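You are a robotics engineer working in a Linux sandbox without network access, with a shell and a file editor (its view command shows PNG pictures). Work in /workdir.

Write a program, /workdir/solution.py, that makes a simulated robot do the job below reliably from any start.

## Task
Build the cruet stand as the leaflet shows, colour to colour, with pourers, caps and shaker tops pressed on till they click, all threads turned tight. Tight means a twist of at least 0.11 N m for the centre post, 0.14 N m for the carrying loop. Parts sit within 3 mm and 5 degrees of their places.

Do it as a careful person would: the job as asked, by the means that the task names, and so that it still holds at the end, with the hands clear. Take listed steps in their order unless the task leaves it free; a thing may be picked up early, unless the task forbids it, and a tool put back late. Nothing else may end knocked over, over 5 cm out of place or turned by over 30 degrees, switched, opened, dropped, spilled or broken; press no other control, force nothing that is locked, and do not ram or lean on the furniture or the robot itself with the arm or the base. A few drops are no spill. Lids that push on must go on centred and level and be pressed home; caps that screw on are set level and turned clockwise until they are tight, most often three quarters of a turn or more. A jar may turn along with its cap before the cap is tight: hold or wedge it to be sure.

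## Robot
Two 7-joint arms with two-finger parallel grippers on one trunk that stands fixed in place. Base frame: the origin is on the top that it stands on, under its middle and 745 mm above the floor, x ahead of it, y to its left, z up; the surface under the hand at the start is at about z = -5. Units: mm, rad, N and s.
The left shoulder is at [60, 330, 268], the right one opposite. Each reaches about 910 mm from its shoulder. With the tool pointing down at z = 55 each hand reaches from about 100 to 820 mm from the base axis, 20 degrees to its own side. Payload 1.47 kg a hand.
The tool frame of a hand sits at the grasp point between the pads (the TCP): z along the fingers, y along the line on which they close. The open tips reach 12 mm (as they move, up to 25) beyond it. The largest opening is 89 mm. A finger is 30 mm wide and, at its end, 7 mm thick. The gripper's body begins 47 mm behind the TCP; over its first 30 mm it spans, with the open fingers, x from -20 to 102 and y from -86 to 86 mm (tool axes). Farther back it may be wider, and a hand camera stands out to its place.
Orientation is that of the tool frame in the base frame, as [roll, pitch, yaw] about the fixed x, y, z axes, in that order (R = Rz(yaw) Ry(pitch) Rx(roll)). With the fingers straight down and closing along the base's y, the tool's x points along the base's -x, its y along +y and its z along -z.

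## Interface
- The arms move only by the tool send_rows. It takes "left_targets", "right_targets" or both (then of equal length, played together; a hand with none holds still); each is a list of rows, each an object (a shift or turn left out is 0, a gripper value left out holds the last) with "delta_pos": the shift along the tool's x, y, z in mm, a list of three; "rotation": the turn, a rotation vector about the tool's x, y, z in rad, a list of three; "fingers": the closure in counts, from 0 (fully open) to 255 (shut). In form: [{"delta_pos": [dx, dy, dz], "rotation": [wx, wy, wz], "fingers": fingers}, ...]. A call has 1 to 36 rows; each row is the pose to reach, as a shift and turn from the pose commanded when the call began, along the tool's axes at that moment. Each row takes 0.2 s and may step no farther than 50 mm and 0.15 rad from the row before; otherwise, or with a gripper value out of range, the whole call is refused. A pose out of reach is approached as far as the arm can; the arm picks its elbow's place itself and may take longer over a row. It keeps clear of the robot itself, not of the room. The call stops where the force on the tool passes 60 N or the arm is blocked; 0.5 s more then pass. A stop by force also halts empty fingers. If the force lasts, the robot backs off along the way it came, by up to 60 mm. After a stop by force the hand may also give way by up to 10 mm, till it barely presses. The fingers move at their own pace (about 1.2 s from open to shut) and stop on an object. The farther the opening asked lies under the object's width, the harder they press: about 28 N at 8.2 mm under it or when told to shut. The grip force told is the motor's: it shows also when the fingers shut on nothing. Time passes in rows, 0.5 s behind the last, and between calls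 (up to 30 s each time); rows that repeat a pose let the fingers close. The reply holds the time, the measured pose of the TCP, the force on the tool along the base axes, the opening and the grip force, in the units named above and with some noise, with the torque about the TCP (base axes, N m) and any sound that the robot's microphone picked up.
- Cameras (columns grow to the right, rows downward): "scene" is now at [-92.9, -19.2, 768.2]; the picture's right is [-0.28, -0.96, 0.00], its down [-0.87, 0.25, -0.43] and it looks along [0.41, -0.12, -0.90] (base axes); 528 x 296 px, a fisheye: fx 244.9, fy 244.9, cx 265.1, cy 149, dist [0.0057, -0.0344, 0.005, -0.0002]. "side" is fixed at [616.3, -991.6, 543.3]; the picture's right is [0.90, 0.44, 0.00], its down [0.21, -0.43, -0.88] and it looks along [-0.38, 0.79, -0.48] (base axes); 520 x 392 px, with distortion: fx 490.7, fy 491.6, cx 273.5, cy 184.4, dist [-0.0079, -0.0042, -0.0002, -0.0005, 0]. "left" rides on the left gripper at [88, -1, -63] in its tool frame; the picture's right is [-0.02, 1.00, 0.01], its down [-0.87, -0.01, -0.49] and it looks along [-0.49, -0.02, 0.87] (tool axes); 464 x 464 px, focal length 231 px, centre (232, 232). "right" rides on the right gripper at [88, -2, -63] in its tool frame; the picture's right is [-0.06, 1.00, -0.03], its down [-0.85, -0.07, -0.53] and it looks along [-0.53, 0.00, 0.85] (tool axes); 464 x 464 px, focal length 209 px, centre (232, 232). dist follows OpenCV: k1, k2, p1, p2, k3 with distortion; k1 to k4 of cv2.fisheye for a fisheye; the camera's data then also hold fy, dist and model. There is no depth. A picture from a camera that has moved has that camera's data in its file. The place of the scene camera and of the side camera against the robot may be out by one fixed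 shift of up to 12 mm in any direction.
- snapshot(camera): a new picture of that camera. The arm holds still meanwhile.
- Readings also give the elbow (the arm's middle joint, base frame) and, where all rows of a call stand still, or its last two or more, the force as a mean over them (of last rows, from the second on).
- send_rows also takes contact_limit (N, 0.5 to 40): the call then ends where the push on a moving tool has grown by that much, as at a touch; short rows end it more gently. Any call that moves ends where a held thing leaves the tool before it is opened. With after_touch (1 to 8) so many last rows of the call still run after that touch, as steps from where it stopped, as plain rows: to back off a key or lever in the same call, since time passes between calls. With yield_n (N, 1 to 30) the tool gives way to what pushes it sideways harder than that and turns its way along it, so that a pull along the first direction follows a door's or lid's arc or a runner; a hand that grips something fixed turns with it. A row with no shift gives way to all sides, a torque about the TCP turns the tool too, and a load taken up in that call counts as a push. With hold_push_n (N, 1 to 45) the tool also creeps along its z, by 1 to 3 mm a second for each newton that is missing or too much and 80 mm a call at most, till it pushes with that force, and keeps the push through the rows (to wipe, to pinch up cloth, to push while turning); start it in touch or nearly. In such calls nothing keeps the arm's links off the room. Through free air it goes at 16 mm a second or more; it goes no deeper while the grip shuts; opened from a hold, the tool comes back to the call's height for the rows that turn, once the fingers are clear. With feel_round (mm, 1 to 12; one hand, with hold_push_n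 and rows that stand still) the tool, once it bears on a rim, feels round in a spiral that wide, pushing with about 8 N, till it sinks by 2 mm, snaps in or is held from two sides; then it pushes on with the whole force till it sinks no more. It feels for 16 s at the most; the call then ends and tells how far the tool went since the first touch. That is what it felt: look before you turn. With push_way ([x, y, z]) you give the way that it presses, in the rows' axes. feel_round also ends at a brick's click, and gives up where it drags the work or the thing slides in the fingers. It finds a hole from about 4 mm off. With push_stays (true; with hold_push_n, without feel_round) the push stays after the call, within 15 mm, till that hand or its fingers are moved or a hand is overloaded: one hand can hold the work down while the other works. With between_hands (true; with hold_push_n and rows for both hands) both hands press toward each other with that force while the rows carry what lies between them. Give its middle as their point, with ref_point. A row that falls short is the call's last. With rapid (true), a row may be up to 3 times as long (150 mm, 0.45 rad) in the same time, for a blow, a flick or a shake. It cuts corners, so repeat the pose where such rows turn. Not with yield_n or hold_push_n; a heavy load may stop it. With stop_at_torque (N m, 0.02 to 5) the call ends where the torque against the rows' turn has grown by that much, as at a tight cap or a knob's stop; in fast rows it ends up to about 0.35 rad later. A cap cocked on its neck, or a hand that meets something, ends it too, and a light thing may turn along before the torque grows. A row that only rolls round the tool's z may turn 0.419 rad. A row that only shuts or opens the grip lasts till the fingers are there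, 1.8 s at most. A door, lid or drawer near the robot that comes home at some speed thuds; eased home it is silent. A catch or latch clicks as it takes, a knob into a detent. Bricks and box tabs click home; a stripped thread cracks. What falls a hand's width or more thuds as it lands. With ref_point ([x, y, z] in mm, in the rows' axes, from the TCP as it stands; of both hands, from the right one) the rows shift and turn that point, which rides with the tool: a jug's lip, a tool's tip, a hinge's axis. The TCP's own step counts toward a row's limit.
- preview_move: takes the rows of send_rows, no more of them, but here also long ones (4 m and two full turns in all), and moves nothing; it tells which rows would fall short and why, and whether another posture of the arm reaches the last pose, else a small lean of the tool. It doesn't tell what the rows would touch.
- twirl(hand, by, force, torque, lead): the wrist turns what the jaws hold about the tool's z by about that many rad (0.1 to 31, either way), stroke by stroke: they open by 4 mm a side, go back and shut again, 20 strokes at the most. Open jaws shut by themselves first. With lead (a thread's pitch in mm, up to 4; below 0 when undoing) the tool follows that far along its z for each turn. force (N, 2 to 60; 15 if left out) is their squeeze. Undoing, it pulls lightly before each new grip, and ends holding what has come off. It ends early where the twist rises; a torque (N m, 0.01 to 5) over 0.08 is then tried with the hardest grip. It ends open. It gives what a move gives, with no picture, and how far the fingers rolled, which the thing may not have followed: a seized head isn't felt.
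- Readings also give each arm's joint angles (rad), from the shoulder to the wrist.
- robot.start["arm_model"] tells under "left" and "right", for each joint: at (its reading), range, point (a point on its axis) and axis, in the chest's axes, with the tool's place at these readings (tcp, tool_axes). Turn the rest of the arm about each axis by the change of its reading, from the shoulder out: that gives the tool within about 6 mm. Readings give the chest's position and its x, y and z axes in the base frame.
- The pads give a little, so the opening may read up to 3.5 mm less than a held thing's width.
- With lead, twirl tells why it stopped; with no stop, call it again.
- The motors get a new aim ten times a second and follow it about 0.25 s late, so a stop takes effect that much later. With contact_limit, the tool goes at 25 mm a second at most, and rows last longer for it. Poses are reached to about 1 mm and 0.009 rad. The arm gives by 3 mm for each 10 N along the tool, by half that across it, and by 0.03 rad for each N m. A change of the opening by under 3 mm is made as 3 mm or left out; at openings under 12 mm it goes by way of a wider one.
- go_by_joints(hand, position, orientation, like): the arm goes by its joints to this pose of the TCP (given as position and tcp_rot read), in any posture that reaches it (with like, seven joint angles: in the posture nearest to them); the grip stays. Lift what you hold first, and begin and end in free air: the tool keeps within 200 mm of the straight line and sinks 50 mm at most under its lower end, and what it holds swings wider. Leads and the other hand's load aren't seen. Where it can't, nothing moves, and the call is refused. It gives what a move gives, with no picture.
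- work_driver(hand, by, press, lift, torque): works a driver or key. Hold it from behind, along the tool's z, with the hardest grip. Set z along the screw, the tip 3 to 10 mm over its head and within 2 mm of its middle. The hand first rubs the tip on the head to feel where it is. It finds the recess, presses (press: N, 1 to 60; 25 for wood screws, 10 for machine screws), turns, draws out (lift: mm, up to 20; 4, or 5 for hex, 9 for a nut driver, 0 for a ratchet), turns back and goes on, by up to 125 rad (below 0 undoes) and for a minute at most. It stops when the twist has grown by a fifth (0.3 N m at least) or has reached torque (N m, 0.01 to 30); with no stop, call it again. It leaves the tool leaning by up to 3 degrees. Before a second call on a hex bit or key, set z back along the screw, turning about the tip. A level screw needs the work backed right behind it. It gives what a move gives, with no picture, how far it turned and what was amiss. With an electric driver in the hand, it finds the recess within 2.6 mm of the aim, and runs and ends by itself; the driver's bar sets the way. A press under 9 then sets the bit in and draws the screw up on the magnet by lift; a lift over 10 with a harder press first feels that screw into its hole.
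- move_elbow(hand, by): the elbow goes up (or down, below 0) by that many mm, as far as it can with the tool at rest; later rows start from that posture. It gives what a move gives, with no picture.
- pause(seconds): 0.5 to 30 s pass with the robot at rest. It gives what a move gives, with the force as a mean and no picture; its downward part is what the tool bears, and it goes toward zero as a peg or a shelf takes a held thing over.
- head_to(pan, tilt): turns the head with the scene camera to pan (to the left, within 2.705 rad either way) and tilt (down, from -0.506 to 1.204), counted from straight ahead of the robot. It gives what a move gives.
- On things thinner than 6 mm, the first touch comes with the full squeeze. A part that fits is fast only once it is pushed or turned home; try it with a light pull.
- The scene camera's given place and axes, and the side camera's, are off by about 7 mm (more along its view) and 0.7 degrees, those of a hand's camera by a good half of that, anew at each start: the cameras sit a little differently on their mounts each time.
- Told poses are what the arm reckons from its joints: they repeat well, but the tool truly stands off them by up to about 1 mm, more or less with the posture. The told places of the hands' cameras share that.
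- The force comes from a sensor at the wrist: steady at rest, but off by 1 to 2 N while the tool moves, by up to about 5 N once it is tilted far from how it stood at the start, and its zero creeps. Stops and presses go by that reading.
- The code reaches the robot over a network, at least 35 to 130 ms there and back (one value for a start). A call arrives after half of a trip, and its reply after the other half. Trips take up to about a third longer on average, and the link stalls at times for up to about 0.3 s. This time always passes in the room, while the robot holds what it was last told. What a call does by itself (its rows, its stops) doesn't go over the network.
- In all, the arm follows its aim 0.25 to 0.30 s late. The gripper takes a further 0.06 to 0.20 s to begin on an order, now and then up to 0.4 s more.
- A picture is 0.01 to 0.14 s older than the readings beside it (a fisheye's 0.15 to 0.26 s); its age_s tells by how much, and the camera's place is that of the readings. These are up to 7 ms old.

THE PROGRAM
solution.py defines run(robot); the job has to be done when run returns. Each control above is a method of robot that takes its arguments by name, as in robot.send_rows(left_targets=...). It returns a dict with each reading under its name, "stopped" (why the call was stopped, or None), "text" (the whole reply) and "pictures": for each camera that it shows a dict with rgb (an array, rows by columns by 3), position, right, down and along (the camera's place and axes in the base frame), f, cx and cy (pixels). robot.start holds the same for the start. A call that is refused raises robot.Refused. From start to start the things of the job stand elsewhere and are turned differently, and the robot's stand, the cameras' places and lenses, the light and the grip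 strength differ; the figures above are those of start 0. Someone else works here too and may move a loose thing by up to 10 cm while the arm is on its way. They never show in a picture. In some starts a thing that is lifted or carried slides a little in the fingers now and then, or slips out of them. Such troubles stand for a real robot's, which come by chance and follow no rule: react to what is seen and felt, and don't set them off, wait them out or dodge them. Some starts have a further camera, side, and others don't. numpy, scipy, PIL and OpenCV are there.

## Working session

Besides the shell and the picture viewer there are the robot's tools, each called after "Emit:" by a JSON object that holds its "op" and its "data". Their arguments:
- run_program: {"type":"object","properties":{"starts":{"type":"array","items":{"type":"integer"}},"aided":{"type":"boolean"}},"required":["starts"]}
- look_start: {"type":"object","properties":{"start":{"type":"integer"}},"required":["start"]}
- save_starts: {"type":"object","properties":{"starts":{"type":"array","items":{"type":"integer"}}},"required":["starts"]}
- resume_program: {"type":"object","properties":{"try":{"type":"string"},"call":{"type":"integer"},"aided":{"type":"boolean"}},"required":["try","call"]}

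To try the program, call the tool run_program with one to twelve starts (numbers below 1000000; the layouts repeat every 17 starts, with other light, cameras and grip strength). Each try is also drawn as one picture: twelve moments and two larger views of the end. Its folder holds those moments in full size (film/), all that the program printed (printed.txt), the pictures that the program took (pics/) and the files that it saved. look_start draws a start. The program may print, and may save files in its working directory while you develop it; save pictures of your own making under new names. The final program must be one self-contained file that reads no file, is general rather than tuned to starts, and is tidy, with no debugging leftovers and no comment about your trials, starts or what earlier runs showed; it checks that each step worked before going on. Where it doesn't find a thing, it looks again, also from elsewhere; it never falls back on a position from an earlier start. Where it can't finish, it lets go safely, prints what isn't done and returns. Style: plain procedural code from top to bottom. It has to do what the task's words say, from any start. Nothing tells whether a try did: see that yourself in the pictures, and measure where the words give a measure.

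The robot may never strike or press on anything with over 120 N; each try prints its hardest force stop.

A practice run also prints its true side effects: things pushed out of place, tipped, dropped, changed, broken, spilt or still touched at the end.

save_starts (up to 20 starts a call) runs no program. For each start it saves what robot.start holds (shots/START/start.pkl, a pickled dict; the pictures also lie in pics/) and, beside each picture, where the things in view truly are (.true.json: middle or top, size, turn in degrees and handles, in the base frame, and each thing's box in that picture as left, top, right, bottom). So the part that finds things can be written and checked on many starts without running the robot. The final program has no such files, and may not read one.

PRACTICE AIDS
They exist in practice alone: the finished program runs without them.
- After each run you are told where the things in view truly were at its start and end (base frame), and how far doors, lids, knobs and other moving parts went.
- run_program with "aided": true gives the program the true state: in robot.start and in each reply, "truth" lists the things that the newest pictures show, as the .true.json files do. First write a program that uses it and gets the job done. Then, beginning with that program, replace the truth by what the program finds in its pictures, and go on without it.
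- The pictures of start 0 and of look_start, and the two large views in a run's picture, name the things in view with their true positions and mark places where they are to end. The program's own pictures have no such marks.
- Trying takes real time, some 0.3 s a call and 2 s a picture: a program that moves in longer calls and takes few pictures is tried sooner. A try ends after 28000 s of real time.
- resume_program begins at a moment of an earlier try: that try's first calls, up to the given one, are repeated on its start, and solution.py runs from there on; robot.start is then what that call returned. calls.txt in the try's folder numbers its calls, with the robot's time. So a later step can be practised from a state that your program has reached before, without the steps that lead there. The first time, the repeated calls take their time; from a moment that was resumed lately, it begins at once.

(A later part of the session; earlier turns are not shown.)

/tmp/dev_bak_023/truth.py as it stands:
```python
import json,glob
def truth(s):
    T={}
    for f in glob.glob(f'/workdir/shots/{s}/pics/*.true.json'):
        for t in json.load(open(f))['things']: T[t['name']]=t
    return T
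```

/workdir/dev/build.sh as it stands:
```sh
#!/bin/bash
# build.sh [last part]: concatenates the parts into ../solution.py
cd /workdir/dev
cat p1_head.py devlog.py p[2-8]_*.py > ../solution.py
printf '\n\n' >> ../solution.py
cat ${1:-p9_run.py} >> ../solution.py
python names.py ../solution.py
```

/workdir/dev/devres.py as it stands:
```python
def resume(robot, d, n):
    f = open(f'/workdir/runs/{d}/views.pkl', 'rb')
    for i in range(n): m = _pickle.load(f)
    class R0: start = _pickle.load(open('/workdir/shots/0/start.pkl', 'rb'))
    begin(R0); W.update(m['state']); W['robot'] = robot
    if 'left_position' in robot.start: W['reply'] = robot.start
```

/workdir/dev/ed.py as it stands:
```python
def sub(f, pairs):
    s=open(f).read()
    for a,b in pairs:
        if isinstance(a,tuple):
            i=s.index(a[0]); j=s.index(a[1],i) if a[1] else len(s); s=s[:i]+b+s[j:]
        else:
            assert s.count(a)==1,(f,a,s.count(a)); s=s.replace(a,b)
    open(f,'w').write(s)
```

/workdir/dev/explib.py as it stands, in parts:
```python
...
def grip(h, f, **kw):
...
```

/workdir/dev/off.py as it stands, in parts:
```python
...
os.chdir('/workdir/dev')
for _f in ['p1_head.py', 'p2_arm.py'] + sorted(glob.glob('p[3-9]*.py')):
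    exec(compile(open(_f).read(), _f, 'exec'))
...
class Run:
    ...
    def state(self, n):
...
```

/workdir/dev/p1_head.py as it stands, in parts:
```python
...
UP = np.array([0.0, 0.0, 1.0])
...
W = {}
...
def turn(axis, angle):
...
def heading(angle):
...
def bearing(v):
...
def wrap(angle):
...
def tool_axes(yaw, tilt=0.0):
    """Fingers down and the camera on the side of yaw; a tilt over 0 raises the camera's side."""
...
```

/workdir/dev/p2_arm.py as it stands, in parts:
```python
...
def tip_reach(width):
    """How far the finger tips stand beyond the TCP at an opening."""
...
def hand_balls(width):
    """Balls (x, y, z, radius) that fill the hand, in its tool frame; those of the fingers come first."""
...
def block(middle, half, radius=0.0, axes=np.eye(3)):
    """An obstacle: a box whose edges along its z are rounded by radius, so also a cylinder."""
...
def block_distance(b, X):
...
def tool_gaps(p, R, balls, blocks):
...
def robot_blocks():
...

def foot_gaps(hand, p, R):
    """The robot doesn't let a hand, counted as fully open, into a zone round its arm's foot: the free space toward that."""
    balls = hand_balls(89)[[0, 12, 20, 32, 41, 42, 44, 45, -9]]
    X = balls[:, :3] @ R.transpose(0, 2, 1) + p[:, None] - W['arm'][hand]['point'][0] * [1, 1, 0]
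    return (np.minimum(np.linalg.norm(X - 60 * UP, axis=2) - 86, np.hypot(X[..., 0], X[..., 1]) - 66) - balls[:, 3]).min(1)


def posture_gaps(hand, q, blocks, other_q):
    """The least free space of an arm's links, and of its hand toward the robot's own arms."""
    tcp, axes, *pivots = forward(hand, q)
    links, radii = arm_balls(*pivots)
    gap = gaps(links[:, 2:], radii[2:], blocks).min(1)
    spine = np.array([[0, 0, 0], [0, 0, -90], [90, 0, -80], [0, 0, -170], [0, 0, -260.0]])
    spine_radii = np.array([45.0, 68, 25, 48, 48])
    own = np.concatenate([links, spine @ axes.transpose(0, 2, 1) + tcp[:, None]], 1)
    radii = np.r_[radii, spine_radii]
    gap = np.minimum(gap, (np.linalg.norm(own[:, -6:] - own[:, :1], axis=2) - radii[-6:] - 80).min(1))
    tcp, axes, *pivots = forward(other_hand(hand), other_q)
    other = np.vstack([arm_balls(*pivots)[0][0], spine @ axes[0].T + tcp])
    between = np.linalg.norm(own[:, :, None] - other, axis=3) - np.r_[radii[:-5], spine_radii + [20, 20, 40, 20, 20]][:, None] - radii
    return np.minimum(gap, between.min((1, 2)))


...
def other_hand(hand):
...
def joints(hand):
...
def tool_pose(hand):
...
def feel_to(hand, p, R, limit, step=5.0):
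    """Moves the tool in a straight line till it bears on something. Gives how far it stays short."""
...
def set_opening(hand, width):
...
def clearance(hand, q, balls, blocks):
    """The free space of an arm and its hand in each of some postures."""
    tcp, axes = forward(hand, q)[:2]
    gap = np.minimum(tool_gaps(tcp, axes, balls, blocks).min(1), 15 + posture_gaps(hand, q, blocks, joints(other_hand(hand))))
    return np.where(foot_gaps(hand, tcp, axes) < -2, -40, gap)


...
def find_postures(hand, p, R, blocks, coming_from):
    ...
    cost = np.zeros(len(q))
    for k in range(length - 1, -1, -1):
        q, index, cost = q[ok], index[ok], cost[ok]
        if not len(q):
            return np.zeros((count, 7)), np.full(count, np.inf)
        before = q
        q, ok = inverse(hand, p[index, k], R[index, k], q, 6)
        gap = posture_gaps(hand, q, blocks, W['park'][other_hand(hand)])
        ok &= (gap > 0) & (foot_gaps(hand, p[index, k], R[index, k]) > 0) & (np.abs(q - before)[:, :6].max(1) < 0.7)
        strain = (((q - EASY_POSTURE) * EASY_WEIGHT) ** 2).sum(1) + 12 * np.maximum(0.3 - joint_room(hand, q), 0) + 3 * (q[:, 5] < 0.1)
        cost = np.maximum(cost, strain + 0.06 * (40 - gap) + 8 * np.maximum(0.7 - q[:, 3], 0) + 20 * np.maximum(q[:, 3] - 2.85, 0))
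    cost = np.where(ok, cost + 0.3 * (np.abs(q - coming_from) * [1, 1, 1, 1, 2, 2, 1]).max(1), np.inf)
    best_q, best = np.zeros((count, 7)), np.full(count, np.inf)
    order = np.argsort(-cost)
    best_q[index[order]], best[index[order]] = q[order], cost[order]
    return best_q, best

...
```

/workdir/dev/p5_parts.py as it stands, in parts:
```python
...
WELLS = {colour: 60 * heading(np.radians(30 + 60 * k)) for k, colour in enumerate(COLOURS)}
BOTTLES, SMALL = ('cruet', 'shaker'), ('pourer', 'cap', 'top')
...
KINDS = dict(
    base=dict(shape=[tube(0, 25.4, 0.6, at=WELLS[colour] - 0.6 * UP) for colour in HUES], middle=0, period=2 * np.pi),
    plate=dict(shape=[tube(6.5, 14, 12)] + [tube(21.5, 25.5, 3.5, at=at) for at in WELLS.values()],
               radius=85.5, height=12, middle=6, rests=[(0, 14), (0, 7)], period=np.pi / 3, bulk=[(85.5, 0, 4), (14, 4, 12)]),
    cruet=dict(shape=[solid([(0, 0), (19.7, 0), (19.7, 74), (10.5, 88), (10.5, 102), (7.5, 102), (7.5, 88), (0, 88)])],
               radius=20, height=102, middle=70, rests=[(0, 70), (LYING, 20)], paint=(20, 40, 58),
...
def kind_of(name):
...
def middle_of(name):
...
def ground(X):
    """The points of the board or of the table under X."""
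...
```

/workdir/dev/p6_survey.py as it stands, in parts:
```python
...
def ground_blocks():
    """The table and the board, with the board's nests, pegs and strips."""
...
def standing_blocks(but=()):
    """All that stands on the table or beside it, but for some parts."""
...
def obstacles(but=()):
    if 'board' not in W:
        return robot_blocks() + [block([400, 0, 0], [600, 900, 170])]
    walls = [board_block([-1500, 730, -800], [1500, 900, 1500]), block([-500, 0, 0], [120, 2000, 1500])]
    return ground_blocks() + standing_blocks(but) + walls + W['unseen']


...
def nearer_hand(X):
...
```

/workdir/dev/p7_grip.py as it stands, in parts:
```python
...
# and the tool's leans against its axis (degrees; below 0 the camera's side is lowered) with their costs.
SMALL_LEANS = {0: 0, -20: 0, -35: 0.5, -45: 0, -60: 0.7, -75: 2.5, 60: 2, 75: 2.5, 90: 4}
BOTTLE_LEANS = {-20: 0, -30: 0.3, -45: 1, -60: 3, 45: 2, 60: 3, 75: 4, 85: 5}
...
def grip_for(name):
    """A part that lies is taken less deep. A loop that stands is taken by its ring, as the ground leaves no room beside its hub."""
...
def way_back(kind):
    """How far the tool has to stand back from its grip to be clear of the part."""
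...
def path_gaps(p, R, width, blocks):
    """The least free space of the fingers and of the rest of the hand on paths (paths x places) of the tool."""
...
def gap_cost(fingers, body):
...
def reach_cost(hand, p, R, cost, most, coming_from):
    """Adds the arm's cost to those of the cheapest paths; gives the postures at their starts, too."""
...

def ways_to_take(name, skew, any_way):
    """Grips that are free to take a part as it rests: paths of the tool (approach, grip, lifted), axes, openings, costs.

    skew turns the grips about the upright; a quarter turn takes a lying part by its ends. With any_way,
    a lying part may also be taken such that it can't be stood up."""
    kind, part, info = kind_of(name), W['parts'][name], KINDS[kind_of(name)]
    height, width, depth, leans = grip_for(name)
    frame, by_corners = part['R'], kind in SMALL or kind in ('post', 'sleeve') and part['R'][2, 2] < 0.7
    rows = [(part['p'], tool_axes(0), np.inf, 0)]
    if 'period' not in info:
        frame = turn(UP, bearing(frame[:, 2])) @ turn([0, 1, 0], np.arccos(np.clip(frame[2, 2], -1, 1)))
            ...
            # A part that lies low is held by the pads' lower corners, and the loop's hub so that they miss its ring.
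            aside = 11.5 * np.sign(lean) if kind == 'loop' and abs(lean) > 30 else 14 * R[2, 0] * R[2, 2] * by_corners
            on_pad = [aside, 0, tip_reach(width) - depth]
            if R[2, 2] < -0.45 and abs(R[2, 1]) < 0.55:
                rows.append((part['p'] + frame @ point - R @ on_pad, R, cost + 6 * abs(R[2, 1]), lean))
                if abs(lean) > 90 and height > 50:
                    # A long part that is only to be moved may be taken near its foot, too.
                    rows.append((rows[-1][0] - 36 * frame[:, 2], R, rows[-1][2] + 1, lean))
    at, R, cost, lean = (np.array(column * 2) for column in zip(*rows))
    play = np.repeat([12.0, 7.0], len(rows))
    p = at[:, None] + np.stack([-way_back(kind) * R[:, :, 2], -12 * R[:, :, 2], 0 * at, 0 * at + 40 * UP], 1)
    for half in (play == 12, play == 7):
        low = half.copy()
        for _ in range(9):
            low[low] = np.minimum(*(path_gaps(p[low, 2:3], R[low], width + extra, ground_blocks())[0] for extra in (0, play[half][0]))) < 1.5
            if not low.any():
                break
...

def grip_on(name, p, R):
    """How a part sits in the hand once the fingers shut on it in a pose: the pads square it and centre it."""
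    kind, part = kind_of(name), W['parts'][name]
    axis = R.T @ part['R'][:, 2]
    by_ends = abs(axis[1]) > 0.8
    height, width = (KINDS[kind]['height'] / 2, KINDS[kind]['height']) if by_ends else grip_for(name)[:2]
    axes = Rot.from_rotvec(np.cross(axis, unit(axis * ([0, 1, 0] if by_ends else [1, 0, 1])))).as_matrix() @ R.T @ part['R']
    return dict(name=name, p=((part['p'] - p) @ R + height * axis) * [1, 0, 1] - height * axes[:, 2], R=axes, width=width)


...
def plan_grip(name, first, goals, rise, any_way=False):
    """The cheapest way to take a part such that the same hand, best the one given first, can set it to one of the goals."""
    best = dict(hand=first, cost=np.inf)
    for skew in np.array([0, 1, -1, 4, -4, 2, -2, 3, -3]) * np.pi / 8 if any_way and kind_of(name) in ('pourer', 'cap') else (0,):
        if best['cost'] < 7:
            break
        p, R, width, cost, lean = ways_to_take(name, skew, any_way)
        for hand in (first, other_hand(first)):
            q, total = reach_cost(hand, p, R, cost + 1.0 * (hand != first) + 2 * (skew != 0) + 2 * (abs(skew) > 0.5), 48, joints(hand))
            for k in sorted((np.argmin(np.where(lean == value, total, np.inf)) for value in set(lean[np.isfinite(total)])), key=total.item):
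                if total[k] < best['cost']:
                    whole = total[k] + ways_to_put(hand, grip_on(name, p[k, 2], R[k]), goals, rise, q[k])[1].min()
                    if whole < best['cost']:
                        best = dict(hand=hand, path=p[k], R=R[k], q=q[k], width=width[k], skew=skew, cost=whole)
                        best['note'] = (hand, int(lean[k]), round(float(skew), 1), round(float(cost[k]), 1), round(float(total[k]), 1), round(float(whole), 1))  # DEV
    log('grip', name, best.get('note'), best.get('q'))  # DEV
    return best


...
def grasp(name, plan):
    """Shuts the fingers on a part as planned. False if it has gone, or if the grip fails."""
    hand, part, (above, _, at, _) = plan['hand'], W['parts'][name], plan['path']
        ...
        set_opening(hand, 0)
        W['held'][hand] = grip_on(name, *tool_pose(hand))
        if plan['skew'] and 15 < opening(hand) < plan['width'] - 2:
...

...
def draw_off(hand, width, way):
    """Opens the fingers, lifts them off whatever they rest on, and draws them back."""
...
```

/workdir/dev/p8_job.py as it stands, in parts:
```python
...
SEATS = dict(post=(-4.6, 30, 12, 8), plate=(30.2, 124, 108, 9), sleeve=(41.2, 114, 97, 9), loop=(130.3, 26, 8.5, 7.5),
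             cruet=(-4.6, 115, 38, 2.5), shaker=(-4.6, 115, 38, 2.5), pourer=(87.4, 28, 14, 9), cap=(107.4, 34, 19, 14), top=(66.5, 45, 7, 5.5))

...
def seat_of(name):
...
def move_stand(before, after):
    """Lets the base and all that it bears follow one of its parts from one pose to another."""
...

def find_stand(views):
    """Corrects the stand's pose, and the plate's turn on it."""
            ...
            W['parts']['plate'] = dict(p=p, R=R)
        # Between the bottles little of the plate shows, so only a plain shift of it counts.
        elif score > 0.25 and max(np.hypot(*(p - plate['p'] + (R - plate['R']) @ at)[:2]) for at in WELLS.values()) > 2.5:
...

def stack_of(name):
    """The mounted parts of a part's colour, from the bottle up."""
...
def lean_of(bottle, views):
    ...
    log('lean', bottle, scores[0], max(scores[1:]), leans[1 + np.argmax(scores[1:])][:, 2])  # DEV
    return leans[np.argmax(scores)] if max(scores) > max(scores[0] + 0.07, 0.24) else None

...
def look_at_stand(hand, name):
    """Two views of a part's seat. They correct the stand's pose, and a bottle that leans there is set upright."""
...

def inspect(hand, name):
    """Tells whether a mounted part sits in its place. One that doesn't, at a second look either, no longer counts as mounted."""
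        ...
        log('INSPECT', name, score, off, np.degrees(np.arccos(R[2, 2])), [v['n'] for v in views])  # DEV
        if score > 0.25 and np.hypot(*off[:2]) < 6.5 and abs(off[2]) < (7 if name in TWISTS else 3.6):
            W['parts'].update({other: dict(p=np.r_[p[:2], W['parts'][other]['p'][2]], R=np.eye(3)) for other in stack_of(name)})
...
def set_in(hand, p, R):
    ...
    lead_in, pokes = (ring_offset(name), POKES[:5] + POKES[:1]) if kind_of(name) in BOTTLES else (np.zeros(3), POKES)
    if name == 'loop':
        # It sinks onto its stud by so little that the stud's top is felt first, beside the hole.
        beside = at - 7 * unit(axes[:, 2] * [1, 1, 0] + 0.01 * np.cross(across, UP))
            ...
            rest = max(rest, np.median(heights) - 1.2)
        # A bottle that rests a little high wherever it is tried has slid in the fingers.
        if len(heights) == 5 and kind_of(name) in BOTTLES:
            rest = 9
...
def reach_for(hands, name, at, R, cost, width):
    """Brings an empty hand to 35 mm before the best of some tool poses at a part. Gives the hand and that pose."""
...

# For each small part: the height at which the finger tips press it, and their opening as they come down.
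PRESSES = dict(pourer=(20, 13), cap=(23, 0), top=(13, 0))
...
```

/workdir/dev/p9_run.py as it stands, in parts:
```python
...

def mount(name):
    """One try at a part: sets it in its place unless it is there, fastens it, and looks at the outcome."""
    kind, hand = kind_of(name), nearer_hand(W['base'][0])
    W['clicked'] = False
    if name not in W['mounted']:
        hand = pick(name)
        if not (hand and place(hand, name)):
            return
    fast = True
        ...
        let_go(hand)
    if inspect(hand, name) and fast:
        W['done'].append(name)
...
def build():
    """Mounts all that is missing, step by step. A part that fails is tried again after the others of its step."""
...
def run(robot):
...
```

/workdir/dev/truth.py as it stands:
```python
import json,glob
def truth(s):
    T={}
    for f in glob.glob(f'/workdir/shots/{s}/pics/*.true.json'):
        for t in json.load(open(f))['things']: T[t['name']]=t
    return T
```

```bash
cd /workdir/dev; mkdir -p /tmp/dev_bak_031; cp p[1-9]_*.py /tmp/dev_bak_031/; cat > /tmp/e.py <<'E'
from ed import sub
sub('p2_arm.py',[
(('def foot_gaps(','def posture_gaps'),'''def foot_zones():
    """The zones round the feet of its arms into which the robot doesn't let a hand."""
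    return [block(W['arm'][hand]['point'][0] * [1, 1, 0] + [17, 0, z], [0, 0, z - 28], radius)
            for hand in HANDS for z, radius in ((66, 69), (115, 53))]


'''),
('''    gap = np.minimum(tool_gaps(tcp, axes, balls, blocks).min(1), 15 + posture_gaps(hand, q, blocks, joints(other_hand(hand))))
    return np.where(foot_gaps(hand, tcp, axes) < -2, -40, gap)
''','''    return np.minimum(tool_gaps(tcp, axes, balls, blocks).min(1), 15 + posture_gaps(hand, q, blocks, joints(other_hand(hand))))
'''),
(" & (foot_gaps(hand, p[index, k], R[index, k]) > 0)",""),
])
sub('p6_survey.py',[("standing_blocks(but) + walls","standing_blocks(but) + foot_zones() + walls")])
sub('p7_grip.py',[
(("    at, R, cost, lean = (np.array(column * 2)","def grip_on"),'''    return (*(np.array(column) for column in zip(*rows)), width)


def ways_to_take(name, skew, any_way):
    """The grips on a part with the tool's paths (approach, grip, lifted): paths, axes, openings, costs and leans."""
    at, R, cost, lean, width = grips_on(name, skew, any_way)
    for tried_p, tried_R in W['tried']:
        cost += 5 * (np.linalg.norm(at - tried_p, axis=1) < 20) * np.exp(4 * ((R * tried_R).sum((1, 2)) - 3))
    # By an arm's foot, fingers that are wide open get farther in, and the part is drawn out the way that they came.
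    by_foot = min(block_distance(b, middle_of(name)) for b in foot_zones()) < 50
    lift, ways = 10 * UP - 40 * R[:, :, 2] if by_foot else 0 * at + 40 * UP, []
    for play, more in ((12, 0), (7, 1.5), (88 - width, 1))[:2 + by_foot]:
        p = at[:, None] + np.stack([-way_back(kind_of(name)) * R[:, :, 2], -12 * R[:, :, 2], 0 * at, lift], 1)
        low = np.full(len(p), True)
        for _ in range(9):
            low[low] = np.minimum(*(path_gaps(p[low, 2:3], R[low], width + extra, ground_blocks())[0] for extra in (0, play))) < 1.5
            if not low.any():
                break
            p[low] += UP
        for _ in range(6 * by_foot):
            p -= (path_gaps(p[:, 2:3], R, width + play, foot_zones())[0] < 1.5)[:, None, None] * R[:, None, :, 2] * [1, 1, 0]
        short = ((at - p[:, 2]) * R[:, :, 2]).sum(1) / max(grip_for(name)[2], 6)
        fingers = path_gaps(p, R, width + play, standing_blocks([name, 'cloth']) + foot_zones())[0]
        more += gap_cost(fingers, path_gaps(p, R, width + play, obstacles([name]))[1]) + np.where(low | (short > 0.65), np.inf, 6 * short ** 2)
        ways.append((p, R, np.full(len(p), width + play), cost + more, lean))
    return [np.concatenate(column) for column in zip(*ways)]


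'''),
('''def ways_to_take(name, skew, any_way):
    """Grips that are free to take a part as it rests: paths of the tool (approach, grip, lifted), axes, openings, costs.
''','''def grips_on(name, skew, any_way):
    """The tool's poses that grip a part as it rests: places, axes, costs and leans; and the width that they grip.
'''),
("def grip_on(name, p, R):","def seat_in_hand(name, p, R):"),
("grip_on(name, p[k, 2], R[k])","seat_in_hand(name, p[k, 2], R[k])"),
("grip_on(name, *tool_pose(hand))","seat_in_hand(name, *tool_pose(hand))"),
])
sub('p8_job.py',[
("pourer=(87.4, 28, 14, 9)","pourer=(87.4, 28, 14, 7)"),
('''def find_stand(views):''','''def plate_turn(R):
    """By how much the rings of a plate with these axes are turned off the wells."""
    return wrap(6 * (bearing(R[:, 0]) - bearing(W['base'][1][:, 0]))) / 6


def find_stand(views):'''),
(("        # Between the bottles little","def stack_of"),'''        elif score > 0.25:
            # Bottles turn the plate toward the wells. Little of it shows between them, so beyond that only a plain shift counts.
            before = plate_turn(plate['R'])
            plate['R'] = turn(UP, np.clip(plate_turn(R), *sorted((0, before))) - before) @ plate['R']
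            if max(np.hypot(*(p - plate['p'] + (R - plate['R']) @ at)[:2]) for at in WELLS.values()) > 2.5:
                move_stand((plate['p'], plate['R']), (np.r_[p[:2], plate['p'][2]], R))


'''),
("max(scores[0] + 0.07, 0.24)","max(scores[0] + 0.05, 0.24)"),
("def inspect(hand, name):","def inspect(hand, name, least=0.25):"),
("if score > 0.25 and np.hypot(*off[:2])","if score > least and np.hypot(*off[:2])"),
('''    if name == 'loop':
        # It sinks''','''    # Pads that lie across a pourer land on the bottle's neck before it is in.
    rest += 2 * (kind_of(name) == 'pourer' and axes[2, 2] > -0.55)
    if name == 'loop':
        # It sinks'''),
('''        # A bottle that rests a little high wherever it is tried has slid in the fingers.
        if len(heights) == 5 and kind_of(name) in BOTTLES:''','''        # A bottle that rests equally high wherever it is tried has slid in the fingers.
        if len(heights) == 5 and kind_of(name) in BOTTLES and np.median(heights) - min(heights) < 0.8:'''),
('''# For each small part: the height at which the finger tips''','''def align_plate():
    """While the plate's rings stand off the wells, the finger tips go into a ring, over to its well, and spread there."""
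    hand = nearer_hand(W['base'][0])
    for _ in range(3):
        plate = W['parts']['plate']
        angle, rings = plate_turn(plate['R']), np.array([plate['R'] @ at for at in WELLS.values()] * 2)
        if abs(angle) < 0.035:
            return
        R = np.array([tool_axes(bearing(ring), tilt) for ring, tilt in zip(rings, np.repeat([-0.25, -0.4], 6))])
        tips = np.r_[plate['p'][:2], seat_of('plate')[2] - 5] + rings
        hand, at, R = reach_for((hand, other_hand(hand)), 'plate', tips - tip_reach(0) * R[:, :, 2], R, np.repeat([0, 2], 6), 0)
        if not hand:
            return
        if feel_to(hand, at, R, 4) < 2:
            feel_to(hand, at + 60 * angle * R[:, 1], R, 8, 2.0)
            set_opening(hand, 16)
        draw_off(hand, 0, 35)
        look_at_stand(hand, 'plate')


# For each small part: the height at which the finger tips'''),
])
sub('p9_run.py',[
('''    if name not in W['mounted']:
        hand = pick''','''    if name not in W['mounted']:
        if name != 'sleeve' and W['mounted'][-1:] in (['sleeve'], ['loop']):
            align_plate()
        hand = pick'''),
("    if inspect(hand, name) and fast:","    # A bare neck or spout looks a little like the part that goes on it, so without a click that has to show plainly.\n    if inspect(hand, name, 0.37 if kind in SMALL and not fast else 0.25) and fast:"),
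('''                    mount(name)
''','''                    mount(name)
                if name not in W['parts']:
                    break
'''),
])
E
PYTHONPATH=. python /tmp/e.py; sed -i "s/if name != 'sleeve' and W\['mounted'\]\[-1:\]/if 'plate' in W['mounted'] and W['mounted'][-1]/; s/in (\['sleeve'\], \['loop'\])/in ('sleeve', 'loop')/" p9_run.py; ./build.sh; cat > d10.py <<'E'
from off import *
r=Run('031_start122'); r.state(166); name='red cap'
for skew in np.array([0,4, -4, 3, -3]) * np.pi / 8:
    p,R,width,cost,lean=ways_to_take(name,skew,True); ok=np.isfinite(cost); s=''
    for k in np.flatnonzero(ok):
        s+='\n    lean %d w %d cost %.1f z%s at %s'%(lean[k],width[k],cost[k],R[k][:,2],p[k,2].round())
        for h in HANDS: s+=str(reach_cost(h,p[k:k+1],R[k:k+1],cost[k:k+1],48,joints(h))[1])
    print(round(skew,1),ok.sum(),s)
E
python d10.py; cat t4.py
```

```text
unused: ['_copy']
0.0 0 
1.6 0 
-1.6 0 
1.2 1 
    lean -35 w 88 cost 6.8 z[-0.74  0.34 -0.57] at [147. 304.  21.][inf][10.69]
-1.2 0 
# random displaced parts: is there a plan?
from off import *
import off, copy
off.log=lambda *a: None
got=[]
def fake(name,plan): got.append(plan['note']); return False
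off.take=fake
rng=np.random.default_rng(int(sys.argv[1])); T=time.time(); n=bad=0
runs=sorted(glob.glob('/workdir/runs/02[57]_*'))
while time.time()-T<float(sys.argv[2]):
    r=Run(rng.choice(runs)); k=next(i for i in range(1,len(r.meta)) if len(r.meta[i]['state']['parts'])); r.state(k); W['unseen']=[]; W['mounted']=[]
    import t3; t3.refix()
    for h in HANDS: W['reply'][h+'_joint angles']=W['park'][h]
    name=rng.choice(PARTS if len(sys.argv)<4 else [p for p in PARTS if kind_of(p) in sys.argv[3:]])
    if name not in W['parts']: continue
    for o in PARTS[:PARTS.index(name)]: W['parts'][o]=dict(p=seat_of(o),R=W['base'][1]); W['mounted'].append(o)
    info=KINDS[kind_of(name)]; m0=middle_of(name)
    tilt,h=info['rests'][0 if rng.random()<0.6 else rng.integers(len(info['rests']))]
    if name=='plate': h=7
    for _ in range(50):
        R=turn(UP,rng.uniform(0,6.28))@turn([0,1,0],tilt); m=ground(m0+rng.uniform(20,100)*heading(rng.uniform(0,6.28)))+h*UP
        W['parts'][name]=dict(p=m-info['middle']*R[:,2],R=R); B=part_balls(name)
        if gaps((B[:,:3]@R.T+W['parts'][name]['p'])[None],B[:,3],standing_blocks([name])+ground_blocks()[2:]).min()>5: break
    else: continue
    n+=1; plan=plan_to_seat(name,nearer_hand(m))
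    if not np.isfinite(plan['cost']) and not move_aside(nearer_hand(m),name,np.inf):
        bad+=1; near=sorted((round(np.linalg.norm((middle_of(o)-m)[:2])),o) for o in W['parts'] if o!=name)[:2]
        print(r.s,name,round(tilt,1),'board',((m-W['board'][0])@W['board'][1]).round(),'axis',(R[:,2]@W['board'][1]).round(1),near,np.isfinite(ways_to_take(name,0,True)[3]).sum(),flush=True)
print(n,bad)
```

```bash
cd /workdir/dev; cat > d10.py <<'E'
from off import *
r=Run('031_start122'); r.state(166); name='red cap'
at,R,cost,lean,width=grips_on(name,np.pi/2,True)
for k in range(len(at)):
    if abs(R[k][2,1])<0.05 and R[k][0,2]<0:
        for up in (0,4,8):
            p=at[k]+up*UP+np.array([-35*R[k][:,2],-12*R[k][:,2],0*UP,10*UP-40*R[k][:,2]]); RR=np.repeat(R[k][None],4,0)
            print(lean[k],p[2].round(),*[(nm,[np.round(tool_gaps(p,RR,hand_balls(w),bl)[:,s].min(),0) for s in (slice(0,40),slice(40,None))]) for nm,bl,w in (('gr23',ground_blocks(),23),('gr',ground_blocks(),88),('rob',robot_blocks(),88),('zone',foot_zones(),88))])
E
python d10.py | sed 's/np.float64//g'
```

```text
-35 [145. 309.  18.] ('gr23', [(-1.0), (16.0)]) ('gr', [(6.0), (16.0)]) ('rob', [(13.0), (16.0)]) ('zone', [(-3.0), (3.0)])
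-35 [145. 309.  22.] ('gr23', [(3.0), (20.0)]) ('gr', [(10.0), (20.0)]) ('rob', [(15.0), (16.0)]) ('zone', [(-4.0), (3.0)])
-35 [145. 309.  26.] ('gr23', [(7.0), (24.0)]) ('gr', [(14.0), (24.0)]) ('rob', [(17.0), (16.0)]) ('zone', [(-6.0), (3.0)])
-45 [142. 309.  20.] ('gr23', [(-1.0), (24.0)]) ('gr', [(8.0), (30.0)]) ('rob', [(10.0), (-8.0)]) ('zone', [(-6.0), (-21.0)])
-45 [142. 309.  24.] ('gr23', [(3.0), (27.0)]) ('gr', [(12.0), (34.0)]) ('rob', [(13.0), (-8.0)]) ('zone', [(-7.0), (-21.0)])
-45 [142. 309.  28.] ('gr23', [(7.0), (31.0)]) ('gr', [(16.0), (38.0)]) ('rob', [(14.0), (-8.0)]) ('zone', [(-8.0), (-21.0)])
-60 [138. 309.  21.] ('gr23', [(-1.0), (31.0)]) ('gr', [(10.0), (40.0)]) ('rob', [(5.0), (-41.0)]) ('zone', [(-9.0), (-52.0)])
-60 [138. 309.  25.] ('gr23', [(3.0), (35.0)]) ('gr', [(14.0), (40.0)]) ('rob', [(8.0), (-41.0)]) ('zone', [(-9.0), (-52.0)])
-60 [138. 309.  29.] ('gr23', [(7.0), (38.0)]) ('gr', [(18.0), (40.0)]) ('rob', [(11.0), (-41.0)]) ('zone', [(-12.0), (-52.0)])
-75 [136. 309.  20.] ('gr23', [(-1.0), (35.0)]) ('gr', [(12.0), (40.0)]) ('rob', [(1.0), (-64.0)]) ('zone', [(-12.0), (-61.0)])
-75 [136. 309.  24.] ('gr23', [(3.0), (39.0)]) ('gr', [(16.0), (40.0)]) ('rob', [(4.0), (-64.0)]) ('zone', [(-14.0), (-61.0)])
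-75 [136. 309.  28.] ('gr23', [(7.0), (40.0)]) ('gr', [(20.0), (40.0)]) ('rob', [(8.0), (-64.0)]) ('zone', [(-14.0), (-61.0)])
60 [138. 309.  21.] ('gr23', [(-1.0), (14.0)]) ('gr', [(10.0), (14.0)]) ('rob', [(5.0), (14.0)]) ('zone', [(-9.0), (-1.0)])
60 [138. 309.  25.] ('gr23', [(3.0), (18.0)]) ('gr', [(14.0), (18.0)]) ('rob', [(8.0), (14.0)]) ('zone', [(-9.0), (-1.0)])
60 [138. 309.  29.] ('gr23', [(7.0), (22.0)]) ('gr', [(18.0), (22.0)]) ('rob', [(11.0), (14.0)]) ('zone', [(-12.0), (-1.0)])
75 [136. 309.  20.] ('gr23', [(-1.0), (35.0)]) ('gr', [(12.0), (40.0)]) ('rob', [(1.0), (-15.0)]) ('zone', [(-12.0), (-29.0)])
75 [136. 309.  24.] ('gr23', [(3.0), (39.0)]) ('gr', [(16.0), (40.0)]) ('rob', [(4.0), (-15.0)]) ('zone', [(-14.0), (-29.0)])
75 [136. 309.  28.] ('gr23', [(7.0), (40.0)]) ('gr', [(20.0), (40.0)]) ('rob', [(8.0), (-15.0)]) ('zone', [(-14.0), (-29.0)])
90 [134. 309.  20.] ('gr23', [(2.0), (35.0)]) ('gr', [(14.0), (40.0)]) ('rob', [(1.0), (-41.0)]) ('zone', [(-18.0), (-54.0)])
90 [134. 309.  24.] ('gr23', [(6.0), (39.0)]) ('gr', [(18.0), (40.0)]) ('rob', [(2.0), (-41.0)]) ('zone', [(-18.0), (-54.0)])
90 [134. 309.  28.] ('gr23', [(10.0), (40.0)]) ('gr', [(22.0), (40.0)]) ('rob', [(5.0), (-41.0)]) ('zone', [(-18.0), (-54.0)])
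```

```bash
cd /workdir/dev; cat >> d13.py <<'E'
S=[o for o in D if o['foot'][1]]
for r1,z0,r2 in ((69,28,53),(68,30,49),(68,31,47)):
    bl=[block([17,0,66],[0,0,66-z0],r1),block([17,0,115],[0,0,115-z0],r2)]
    G=np.array([(lambda g:(g[:40].min(),g[40:].min()))(tool_gaps((o['p']-o['foot'])[None],o['R'][None],hand_balls(o['w']),bl)[0]) for o in S]); e=np.minimum(G[:,0]-0.5,G[:,1]-3)
    t={}
    for o,v in zip(S,e):
        if o['z']<40: t.setdefault((o['tilt'],abs(o.get('roll',0))>0,o['w']),[]).append(v)
    print(r1,z0,r2,*['%d/%d/%d:%.0f..%.0f'%(*k,min(v),max(v)) for k,v in sorted(t.items())])
E
python d13.py | tail -3
```

```text
69 28 53 20/0/20:-15..-4 20/0/50:-15..-4 20/0/89:-16..-4 20/1/20:-18..-13 20/1/89:-11..0 40/0/20:-17..-12 40/0/89:-17..-11 40/1/20:-11..0 40/1/89:-1..0 45/0/20:-14..-4 45/0/50:-17..-4 45/0/89:-17..-4 55/0/20:-8..-1 55/0/50:-12..-0 55/0/89:-15..2 55/1/20:-3..-2 55/1/89:-2..0 62/0/20:-2..-2 62/0/50:-4..-4 62/0/89:-4..-3 70/0/20:-2..-1 70/0/89:-3..-1 70/1/20:-2..-1 70/1/89:-2..-0 80/0/20:-7..-1 80/0/89:-6..-1 80/1/20:-2..-1 80/1/89:-2..-1
68 30 49 20/0/20:-11..-0 20/0/50:-11..-0 20/0/89:-14..-0 20/1/20:-17..-12 20/1/89:-10..1 40/0/20:-13..-8 40/0/89:-13..-7 40/1/20:-10..1 40/1/89:-0..1 45/0/20:-10..0 45/0/50:-13..0 45/0/89:-13..0 55/0/20:-4..0 55/0/50:-8..1 55/0/89:-11..3 55/1/20:-2..-0 55/1/89:-1..1 62/0/20:-1..-0 62/0/50:-2..-2 62/0/89:-2..-1 70/0/20:-1..-0 70/0/89:-1..0 70/1/20:-1..-0 70/1/89:-1..1 80/0/20:-5..0 80/0/89:-4..0 80/1/20:-1..-0 80/1/89:-1..0
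68 31 47 20/0/20:-9..2 20/0/50:-9..2 20/0/89:-13..2 20/1/20:-17..-12 20/1/89:-10..1 40/0/20:-11..-6 40/0/89:-11..-5 40/1/20:-10..1 40/1/89:-0..1 45/0/20:-8..2 45/0/50:-11..2 45/0/89:-11..2 55/0/20:-3..0 55/0/50:-6..1 55/0/89:-9..3 55/1/20:-1..1 55/1/89:-1..1 62/0/20:-1..1 62/0/50:-1..-1 62/0/89:-1..-1 70/0/20:-1..-0 70/0/89:-0..0 70/1/20:-1..-0 70/1/89:-1..1 80/0/20:-4..0 80/0/89:-4..0 80/1/20:-1..-0 80/1/89:-1..0
```

```bash
cd /workdir/dev; cat > /tmp/e.py <<'E'
from ed import sub
sub('p2_arm.py',[("[0, 0, z - 28], radius)","[0, 0, z - 30], radius)"),("((66, 69), (115, 53))","((66, 68), (115, 49))")])
sub('p7_grip.py',[("{0: 0, -20: 0, -35: 0.5,","{0: 0, -20: 0, -29: 1.5, -35: 0.5,")])
E
PYTHONPATH=. python /tmp/e.py; cat > t5.py <<'E'
# small parts near a foot: is there a grip?
from off import *
import off
off.log=lambda *a: None
r=Run('031_start122'); r.state(166)
for h in HANDS: W['reply'][h+'_joint angles']=W['park'][h]
for n in list(W['parts']):
    if n not in W['mounted']: del W['parts'][n]
name=sys.argv[1]; W['mounted']=[n for n in W['mounted'] if n!=name]; info=KINDS[kind_of(name)]; tilt,h=info['rests'][0]
for rad in (76,84,94,106):
    s='%3d'%rad
    for a in (-2.0,-1.3,-0.6,0,0.6,1.3):
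        s+='  |'
        for yaw in (0,0.8,1.57,2.4,3.14):
            R=turn(UP,a+yaw)@turn([0,1,0],tilt); m=ground(np.array([60,330,0])+rad*heading(a))+h*UP
            W['parts'][name]=dict(p=m-info['middle']*R[:,2],R=R); best=np.inf
            for skew in np.array([0, 1, -1, 4, -4, 2, -2, 3, -3]) * np.pi / 8:
                p,RR,width,cost,lean=ways_to_take(name,skew,True)
                best=min([best]+[reach_cost(hd,p,RR,cost,8,joints(hd))[1].min() for hd in HANDS])
                if best<12: break
            s+=' %3.0f'%best
    print(s,flush=True)
E
(time python t5.py "red cap") > /tmp/a.txt 2>&1 & python t5.py "red pourer"; wait; cat /tmp/a.txt
```

```text
 76  |   5   5  16  16  16  |   6   9   6  14  13  |   6  10   8 inf inf  |  10   8   8 inf  14  |   6   6   7 inf inf  |  17  18  19 inf inf
 84  |   9  10  10  16  15  |   7  10   6  12  13  |   5   8  10  12  12  |   6   7   6  13  12  |   5   5   6  16  16  |  12  17  18 inf inf
 94  |  12   8   7  14  14  |   5   6  12  11  11  |   4   5   9  11  10  |   6   6  11  12  11  |   4   7   4  13  13  |   7   8 inf  18  19
106  |  11   7   5  11  11  |   4   3   6  12  10  |   3   7  12   9   7  |   5   9   5  11  10  |   3   8  10  12  10  |   3   4  14  13  14
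 76  |  11   6  16  16  17  |   8  12   7  17  17  |   7   8   8 inf inf  |   8 inf  14  15 inf  |   7   8   8  18 inf  | inf inf inf inf inf
 84  |  10  11  10  15  15  |   6  10   6  14  14  |   5  11  11  12  13  |   7  10  11  12  13  |   5   5   5  15  17  | inf inf inf inf inf
 94  |  11   7   8   9  14  |   5   4  12   7  11  |   4  10  10  10  10  |   7   8  11  12  11  |   4   4   4  12  13  |   8   7 inf inf inf
106  |  10   7   6  11  11  |   5   4   6   9  10  |   3   5  12   9   8  |   6  10   6   9  10  |   3  11  10  10  10  |   4   4  13  13  13

real	1m57.613s
user	1m44.989s
sys	0m12.177s
```

```bash
cd /workdir/dev; cat > res.sh <<'E'
#!/bin/bash
# res.sh RUN SNAP 'python statements': dev build that resumes there; prints the call number
(sed '/^def run(/,$d' p9_run.py; cat devres.py; printf '\n\ndef run(robot):\n    resume(robot, "%s", %s)\n' $1 $2; echo "$3" | sed 's/^/    /') > /tmp/last.py; ./build.sh /tmp/last.py
grep snapshot ../runs/$1/calls.txt | sed -n "$2p"
E
chmod +x res.sh; ./res.sh 031_start117 55 "
for name in ('orange shaker','green shaker'):
    log('==', name, 0); mount(name)"
```

```text
unused: ['build', 'survey', '_copy']
286 563.1 s snapshot
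```

Emit:
{"op": "resume_program", "data": {"try": "031_start117", "call": 286, "aided": true}}

```text
start 117: the program ran to its end; ended at 733 s after 119 calls; force stops 0; side effects: none; picture: runs/034_start117/film.png
truly, at the start (base frame, mm): ring plate middle [538.0, 243.0, 18.0], turned 10.0 degrees; wooden sleeve middle [462.0, -256.0, 51.0], turned -86.0 degrees; soy cruet middle [451.0, -450.0, 58.0], turned 118.0 degrees; vinegar cruet middle [326.0, -244.0, 58.0], turned -50.0 degrees; chilli cruet middle [354.0, -392.0, 58.0], turned 122.0 degrees; sesame cruet middle [359.0, 342.0, 58.0], turned -18.0 degrees; pepper shaker middle [301.0, -454.0, 46.0], turned -4.0 degrees; spice shaker middle [389.0, 269.0, 46.0], turned 39.0 degrees; centre post middle [375.0, 40.0, 78.0], turned -92.0 degrees; carrying loop middle [503.0, -111.0, 16.0], turned 142.0 degrees; black pourer middle [226.0, -475.0, 19.0], turned 163.0 degrees; black spout cap middle [226.0, 224.0, 16.0], turned 139.0 degrees; blue pourer middle [139.0, -149.0, 11.0], turned 95.0 degrees; blue spout cap middle [165.0, -413.0, 16.0], turned 162.0 degrees; red pourer middle [104.0, -406.0, 11.0], turned -62.0 degrees; red spout cap middle [203.0, 316.0, 16.0], turned -142.0 degrees
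truly, at the end (base frame, mm): ring plate middle [311.0, -80.0, 59.0], turned -92.0 degrees; wooden sleeve middle [311.0, -80.0, 109.0], turned -96.0 degrees; soy cruet middle [452.0, -450.0, 58.0], turned 118.0 degrees; vinegar cruet middle [326.0, -244.0, 58.0], turned -50.0 degrees; chilli cruet middle [354.0, -392.0, 58.0], turned 122.0 degrees; sesame cruet middle [360.0, 342.0, 58.0], turned -18.0 degrees; pepper shaker middle [258.0, -107.0, 58.0], turned -34.0 degrees; spice shaker middle [261.0, -47.0, 58.0], turned -83.0 degrees; centre post middle [311.0, -80.0, 90.0], turned -97.0 degrees; carrying loop middle [311.0, -80.0, 182.0], turned -174.0 degrees; black pourer middle [224.0, -476.0, 19.0], turned -149.0 degrees; black spout cap middle [224.0, 225.0, 16.0], turned 164.0 degrees; blue pourer middle [139.0, -149.0, 11.0], turned 95.0 degrees; blue spout cap middle [163.0, -411.0, 16.0], turned 127.0 degrees; red pourer middle [104.0, -406.0, 11.0], turned -62.0 degrees; red spout cap middle [178.0, 310.0, 10.0], turned -170.0 degrees
```

```bash
cd /workdir/dev; d=$(ls -d ../runs/034*); head -70 $d/log.txt | cut -c1-190; ./ls1 '034*'
```

```text
[563.1 609] == orange shaker 0
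[565.1 610]    . right [ 332.2 -396.6  449.6] e [ 0.22 -0.05 -0.4 ] F [-0.3 -0.2 -0.2] T [ 0.03 -0.05  0.01] w 0.0 22.7
[567.3 612]    . left [339.6 329.8 449.5] e [-0.43 -0.3  -0.4 ] F [ 0.3 -0.2  0.3] T [0.01 0.04 0.01] w 88.7 0.0
[569.0 613]    . right [374.  -40.9 106.4] e [-0.4   0.09 -0.79] F [ 0.1 -0.5  0.7] T [ 0.1  -0.03 -0.01] w 0.0 23.2
[571.0 615]    . right [366.5 -45.7  72.8] e [-0.55 -0.13 -0.48] F [-0.1 -0.3 -0.1] T [ 0.04 -0.03  0.01] w 0.0 22.6
[572.4 616]    . right [370.5 -51.   72.8] e [-0.1   0.28 -0.48] F [-0.1 -0.3 -0.2] T [ 0.04 -0.03  0.01] w 0.0 22.5
[573.7 618]    . right [369.2 -50.   73.6] e [-1.4   1.28  0.32] F [-1.9  1.2  0.5] T [ 0.1   0.03 -0.02] w 16.0 0.1
[574.9 620]    . right [370.7 -51.8  73.5] e [ 0.1  -0.52  0.22] F [-0.2 -0.2 -0.3] T [ 0.02 -0.04  0.01] w 0.0 23.1
[575.9 621]    . right [370.9 -51.6  76.7] e [ 0.3  -0.32  0.42] F [-0.2 -0.3  0. ] T [ 0.05 -0.04  0.01] w 0.0 23.2
[576.9 622]    . right [378.1 -47.  110.4] e [ 0.14 -0.3   0.21] F [-0.2 -0.5 -0.3] T [ 0.06 -0.04  0.  ] w 0.0 22.5
[578.2 623]    . right [339.2 -31.2 222.8] e [ 0.25 -0.07 -0.27] F [ 0.  -0.5 -0.3] T [0.05 0.   0.  ] w 0.0 22.5
[580.3 624]    . right [339.3 -31.1 222.7] e [ 0.35  0.03 -0.37] F [ 0.1 -0.6 -0.4] T [0.06 0.   0.  ] w 88.7 0.2
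[580.3 625]    snap 1 right
[582.4 627]    . right [ 360.1 -109.3  222.8] e [ 0.36 -0.6  -0.27] F [-0.1  0.  -0.2] T [ 0.   -0.03  0.01] w 88.7 0.1
[582.4 627]    snap 2 right
[582.4 627] base 0.48 [-0.09 -0.18 -0.49] -4.45
[582.4 628] plate 0.71 [ 0.82 -0.35 29.61] -59.03
[585.9 630]    . right [ 360.  -109.   222.6] e [ 0.26 -0.3  -0.47] F [ 0.1 -0.1 -0.6] T [0.03 0.02 0.01] w 0.0 17.7
[587.5 631]    . right [375.2 -41.6 107.3] e [-0.11  0.82  0.11] F [-0.1 -0.3  0. ] T [ 0.05 -0.03  0.  ] w 0.0 18.2
[589.7 633]    . right [367.6 -47.1  73. ] e [-0.28 -0.23 -0.28] F [ 0.  -0.7 -0.1] T [ 0.09 -0.01 -0.01] w 0.0 17.5
[590.9 634]    . right [371.1 -51.6  73.5] e [0.3  0.13 0.22] F [ 0.  -0.4 -0.1] T [ 0.05 -0.02  0.  ] w 0.0 17.8
[592.1 636]    . right [369.6 -50.4  73.7] e [-1.2   1.33  0.42] F [-2.6  1.2  1.2] T [ 0.03  0.02 -0.01] w 15.6 0.0
[593.3 638]    . right [371.1 -52.3  72.6] e [ 0.3  -0.57 -0.68] F [-0.1 -0.4 -0.1] T [ 0.05 -0.03  0.01] w 0.0 22.3
[594.1 638]    . right [371.4 -52.   75.7] e [ 0.6  -0.27 -0.58] F [-0.2 -0.4 -0.3] T [ 0.05 -0.04  0.01] w 0.0 22.2
[595.2 639]    . right [378.5 -47.7 109.7] e [ 0.28 -0.42 -0.49] F [-0.1 -0.5 -0.3] T [ 0.05 -0.01  0.  ] w 0.0 22.6
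[596.5 640]    . right [339.2 -31.4 223.1] e [ 0.34 -0.1   0.03] F [ 0.1 -0.7 -0.3] T [0.07 0.01 0.  ] w 0.0 22.5
[598.5 641]    . right [338.9 -31.2 222.8] e [ 0.04  0.1  -0.27] F [ 0.  -0.4  0. ] T [ 0.06 -0.02  0.01] w 88.7 0.1
[598.5 642]    snap 3 right
[600.7 643]    . right [ 359.4 -109.3  223.1] e [-0.25 -0.42  0.03] F [-0.1 -0.5  0. ] T [ 0.07 -0.03 -0.02] w 88.7 0.0
[600.7 644]    snap 4 right
[600.7 644] base 0.5 [ 0.21  0.15 -0.45] -4.55
[600.7 644] plate 0.72 [ 0.91 -0.46 29.68] -59.72
[603.8 646]    . right [ 359.5 -109.3  223. ] e [-0.15 -0.42 -0.07] F [ 0.  -0.3 -0.2] T [ 0.04 -0.01  0.  ] w 0.0 23.0
[605.4 647]    . right [375.9 -42.8 106.6] e [-0.16  0.35 -0.59] F [ 0.3 -0.4  0. ] T [ 0.07  0.03 -0.01] w 0.0 23.0
[607.4 649]    . right [368.3 -47.7  73. ] e [-0.29 -0.18 -0.28] F [ 0.2 -0.4  0.3] T [0.07 0.   0.  ] w 0.0 22.4
[608.6 650]    . right [371.5 -51.8  73.1] e [ 0.36  0.09 -0.18] F [-0.1 -0.4  0.1] T [ 0.06 -0.04  0.  ] w 0.0 22.5
[609.8 652]    . right [370.  -50.5  73.5] e [-1.14  1.39  0.22] F [-2.8  1.   1.3] T [ 0.06  0.02 -0.02] w 15.6 0.0
[611.0 654]    . right [371.2 -52.4  73.5] e [ 0.06 -0.51  0.22] F [ 0.2 -0.5 -0.2] T [ 0.07  0.02 -0.01] w 0.0 22.4
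[611.8 655]    . right [370.7 -51.8  76. ] e [-0.44  0.09 -0.28] F [ 0.  -0.3 -0.2] T [ 0.04 -0.01  0.  ] w 0.0 22.9
[612.9 655]    . right [378.8 -47.6 110.1] e [ 0.18 -0.07 -0.09] F [-0.3 -0.3 -0.1] T [ 0.04 -0.06  0.01] w 0.0 23.1
[614.2 656]    . right [339.2 -30.9 223.7] e [0.13 0.26 0.63] F [-0.1 -0.5  0.1] T [ 0.06 -0.03  0.  ] w 0.0 22.6
[616.2 657]    . right [339.5 -31.  223. ] e [ 0.43  0.16 -0.07] F [ 0.  -0.4 -0.1] T [ 0.05 -0.01  0.01] w 88.7 0.1
[616.2 658]    snap 5 right
[618.4 659]    . right [ 360.  -108.9  222.6] e [ 0.15 -0.17 -0.47] F [-0.2 -0.1  0. ] T [ 0.   -0.04  0.  ] w 88.7 0.0
[618.4 660]    snap 6 right
[618.4 660] base 0.5 [-0.06 -0.06 -0.76] -4.5
[618.4 661] plate 0.72 [ 0.8  -0.4  29.52] -60.28
[618.4 661] grip orange shaker ('left', -20, 0.0, 0.0, 0.4, 2.3) [ 0.18  0.05  0.02  2.29 -0.02  1.16 -0.05]
[621.4 663]    . right [ 331.9 -396.8  450.3] e [-0.13 -0.31  0.33] F [-0.3 -0.1 -0.3] T [ 0.   -0.05  0.01] w 88.7 0.0
[623.0 665]    . left [394.4 268.8 173.3] e [ 0.13  0.13 -0.55] F [ 0.5 -0.1  0.6] T [0.   0.04 0.01] w 88.7 0.1
[623.0 665]    snap 7 left
[625.4 667]    . left [388.4 263.8 173.1] e [-0.62  0.38 -0.75] F [ 0.3 -0.2  0.6] T [-0.01  0.03  0.03] w 88.7 0.0
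[625.4 667]    snap 8 left
[625.4 667] measured orange shaker 0.0 0.52 0.0 [389.55 268.91   6.55] [-0. -0.  1.] [ 0.46  0.21 -1.28] [7, 8]
[625.4 668] grip orange shaker ('left', -20, 0.0, 0.0, 0.2, 1.9) [ 0.37 -0.12  0.03  2.5  -0.36  0.97 -0.79]
[627.4 669]    . left [388.6 263.8 173.1] e [-0.42  0.38 -0.75] F [ 0.2 -0.3  0.5] T [0.   0.02 0.03] w 52.0 0.1
[629.3 670]    . left [392.  249.3 118.9] e [-0.32  0.37  0.02] F [ 0.4 -0.3  0.6] T [0.   0.05 0.02] w 52.0 0.1
[629.3 671]    snap 9 left
[629.3 671] grip orange shaker ('left', -20, 0.0, 0.0, 0.2, 1.9)
[629.3 671] still there orange shaker 0.45
[632.0 672]    . left [389.7 265.8  75. ] e [-0.36  0.94  0.28] F [ 0.3 -0.1  0.7] T [-0.02  0.03  0.03] w 52.0 0.1
[633.5 673]    . left [389.8 265.5  75.3] e [-0.26  0.64  0.58] F [ 0.4 -0.2  0.7] T [-0.05  0.03  0.04] w 39.4 27.9
[634.6 675]    . left [389.8 264.8 115.1] e [-0.26 -0.06  0.38] F [ 0.4 -0.2 -0.8] T [-0.01  0.04  0.03] w 39.4 28.0
[634.6 675]    snap 10 left
[634.6 675] in hand orange shaker -1.5 0.5
[637.3 679]    . left [241.9 -37.7 250.7] e [-0.81 -0.37 -0.07] F [ 0.5 -0.1 -0.9] T [0.01 0.09 0.  ] w 39.4 28.1
[638.4 680]    . left [258.  -44.6 203.2] e [-0.12  0.31 -0.61] F [ 0.4 -0.3 -0.9] T [0.04 0.07 0.03] w 39.4 27.8
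[638.4 681]    snap 11 left
[638.4 681] in hand orange shaker -1.5 0.47
[639.3 682]    . left [256.6 -49.1 203.8] e [ 0.04 -0.06 -0.01] F [ 0.4 -0.2 -0.7] T [0.03 0.09 0.02] w 39.4 28.0
# 034_start117

563 orange shaker 0: M0.52 <L,-20,0.0,0.0,0.2,1.9> S0.45 H-1.5/0.5 H-1.5/0.47 p3 p3 p2 I0.58 [-1.07 -2.05 -0.98]
685 green shaker 0: M0.59 <R,-20,0.0,0.0,0.4,7.5> S0.56 H-2.0/0.52 H-2.0/0.49 p2 I0.53 [2.83 -1.96 -2.42]
```

```bash
cd /workdir/dev; cat > /tmp/e.py <<'E'
from ed import sub
sub('p8_job.py',[('''            feel_to(hand, at + 60 * angle * R[:, 1], R, 8, 2.0)
            set_opening(hand, 16)
''','''            # Under the loop the plate is stiff, and the arm gives a little.
            feel_to(hand, at + (60 * angle + 2 * np.sign(angle) * ('loop' in W['mounted'])) * R[:, 1], R, 8, 2.0)
            set_opening(hand, 22.5)
''')])
E
PYTHONPATH=. python /tmp/e.py; ./res.sh 031_start117 55 "
for name in ('orange shaker','green shaker'):
    log('==', name, 0); mount(name)"
```

```text
unused: ['survey', '_copy', 'build']
286 563.1 s snapshot
```

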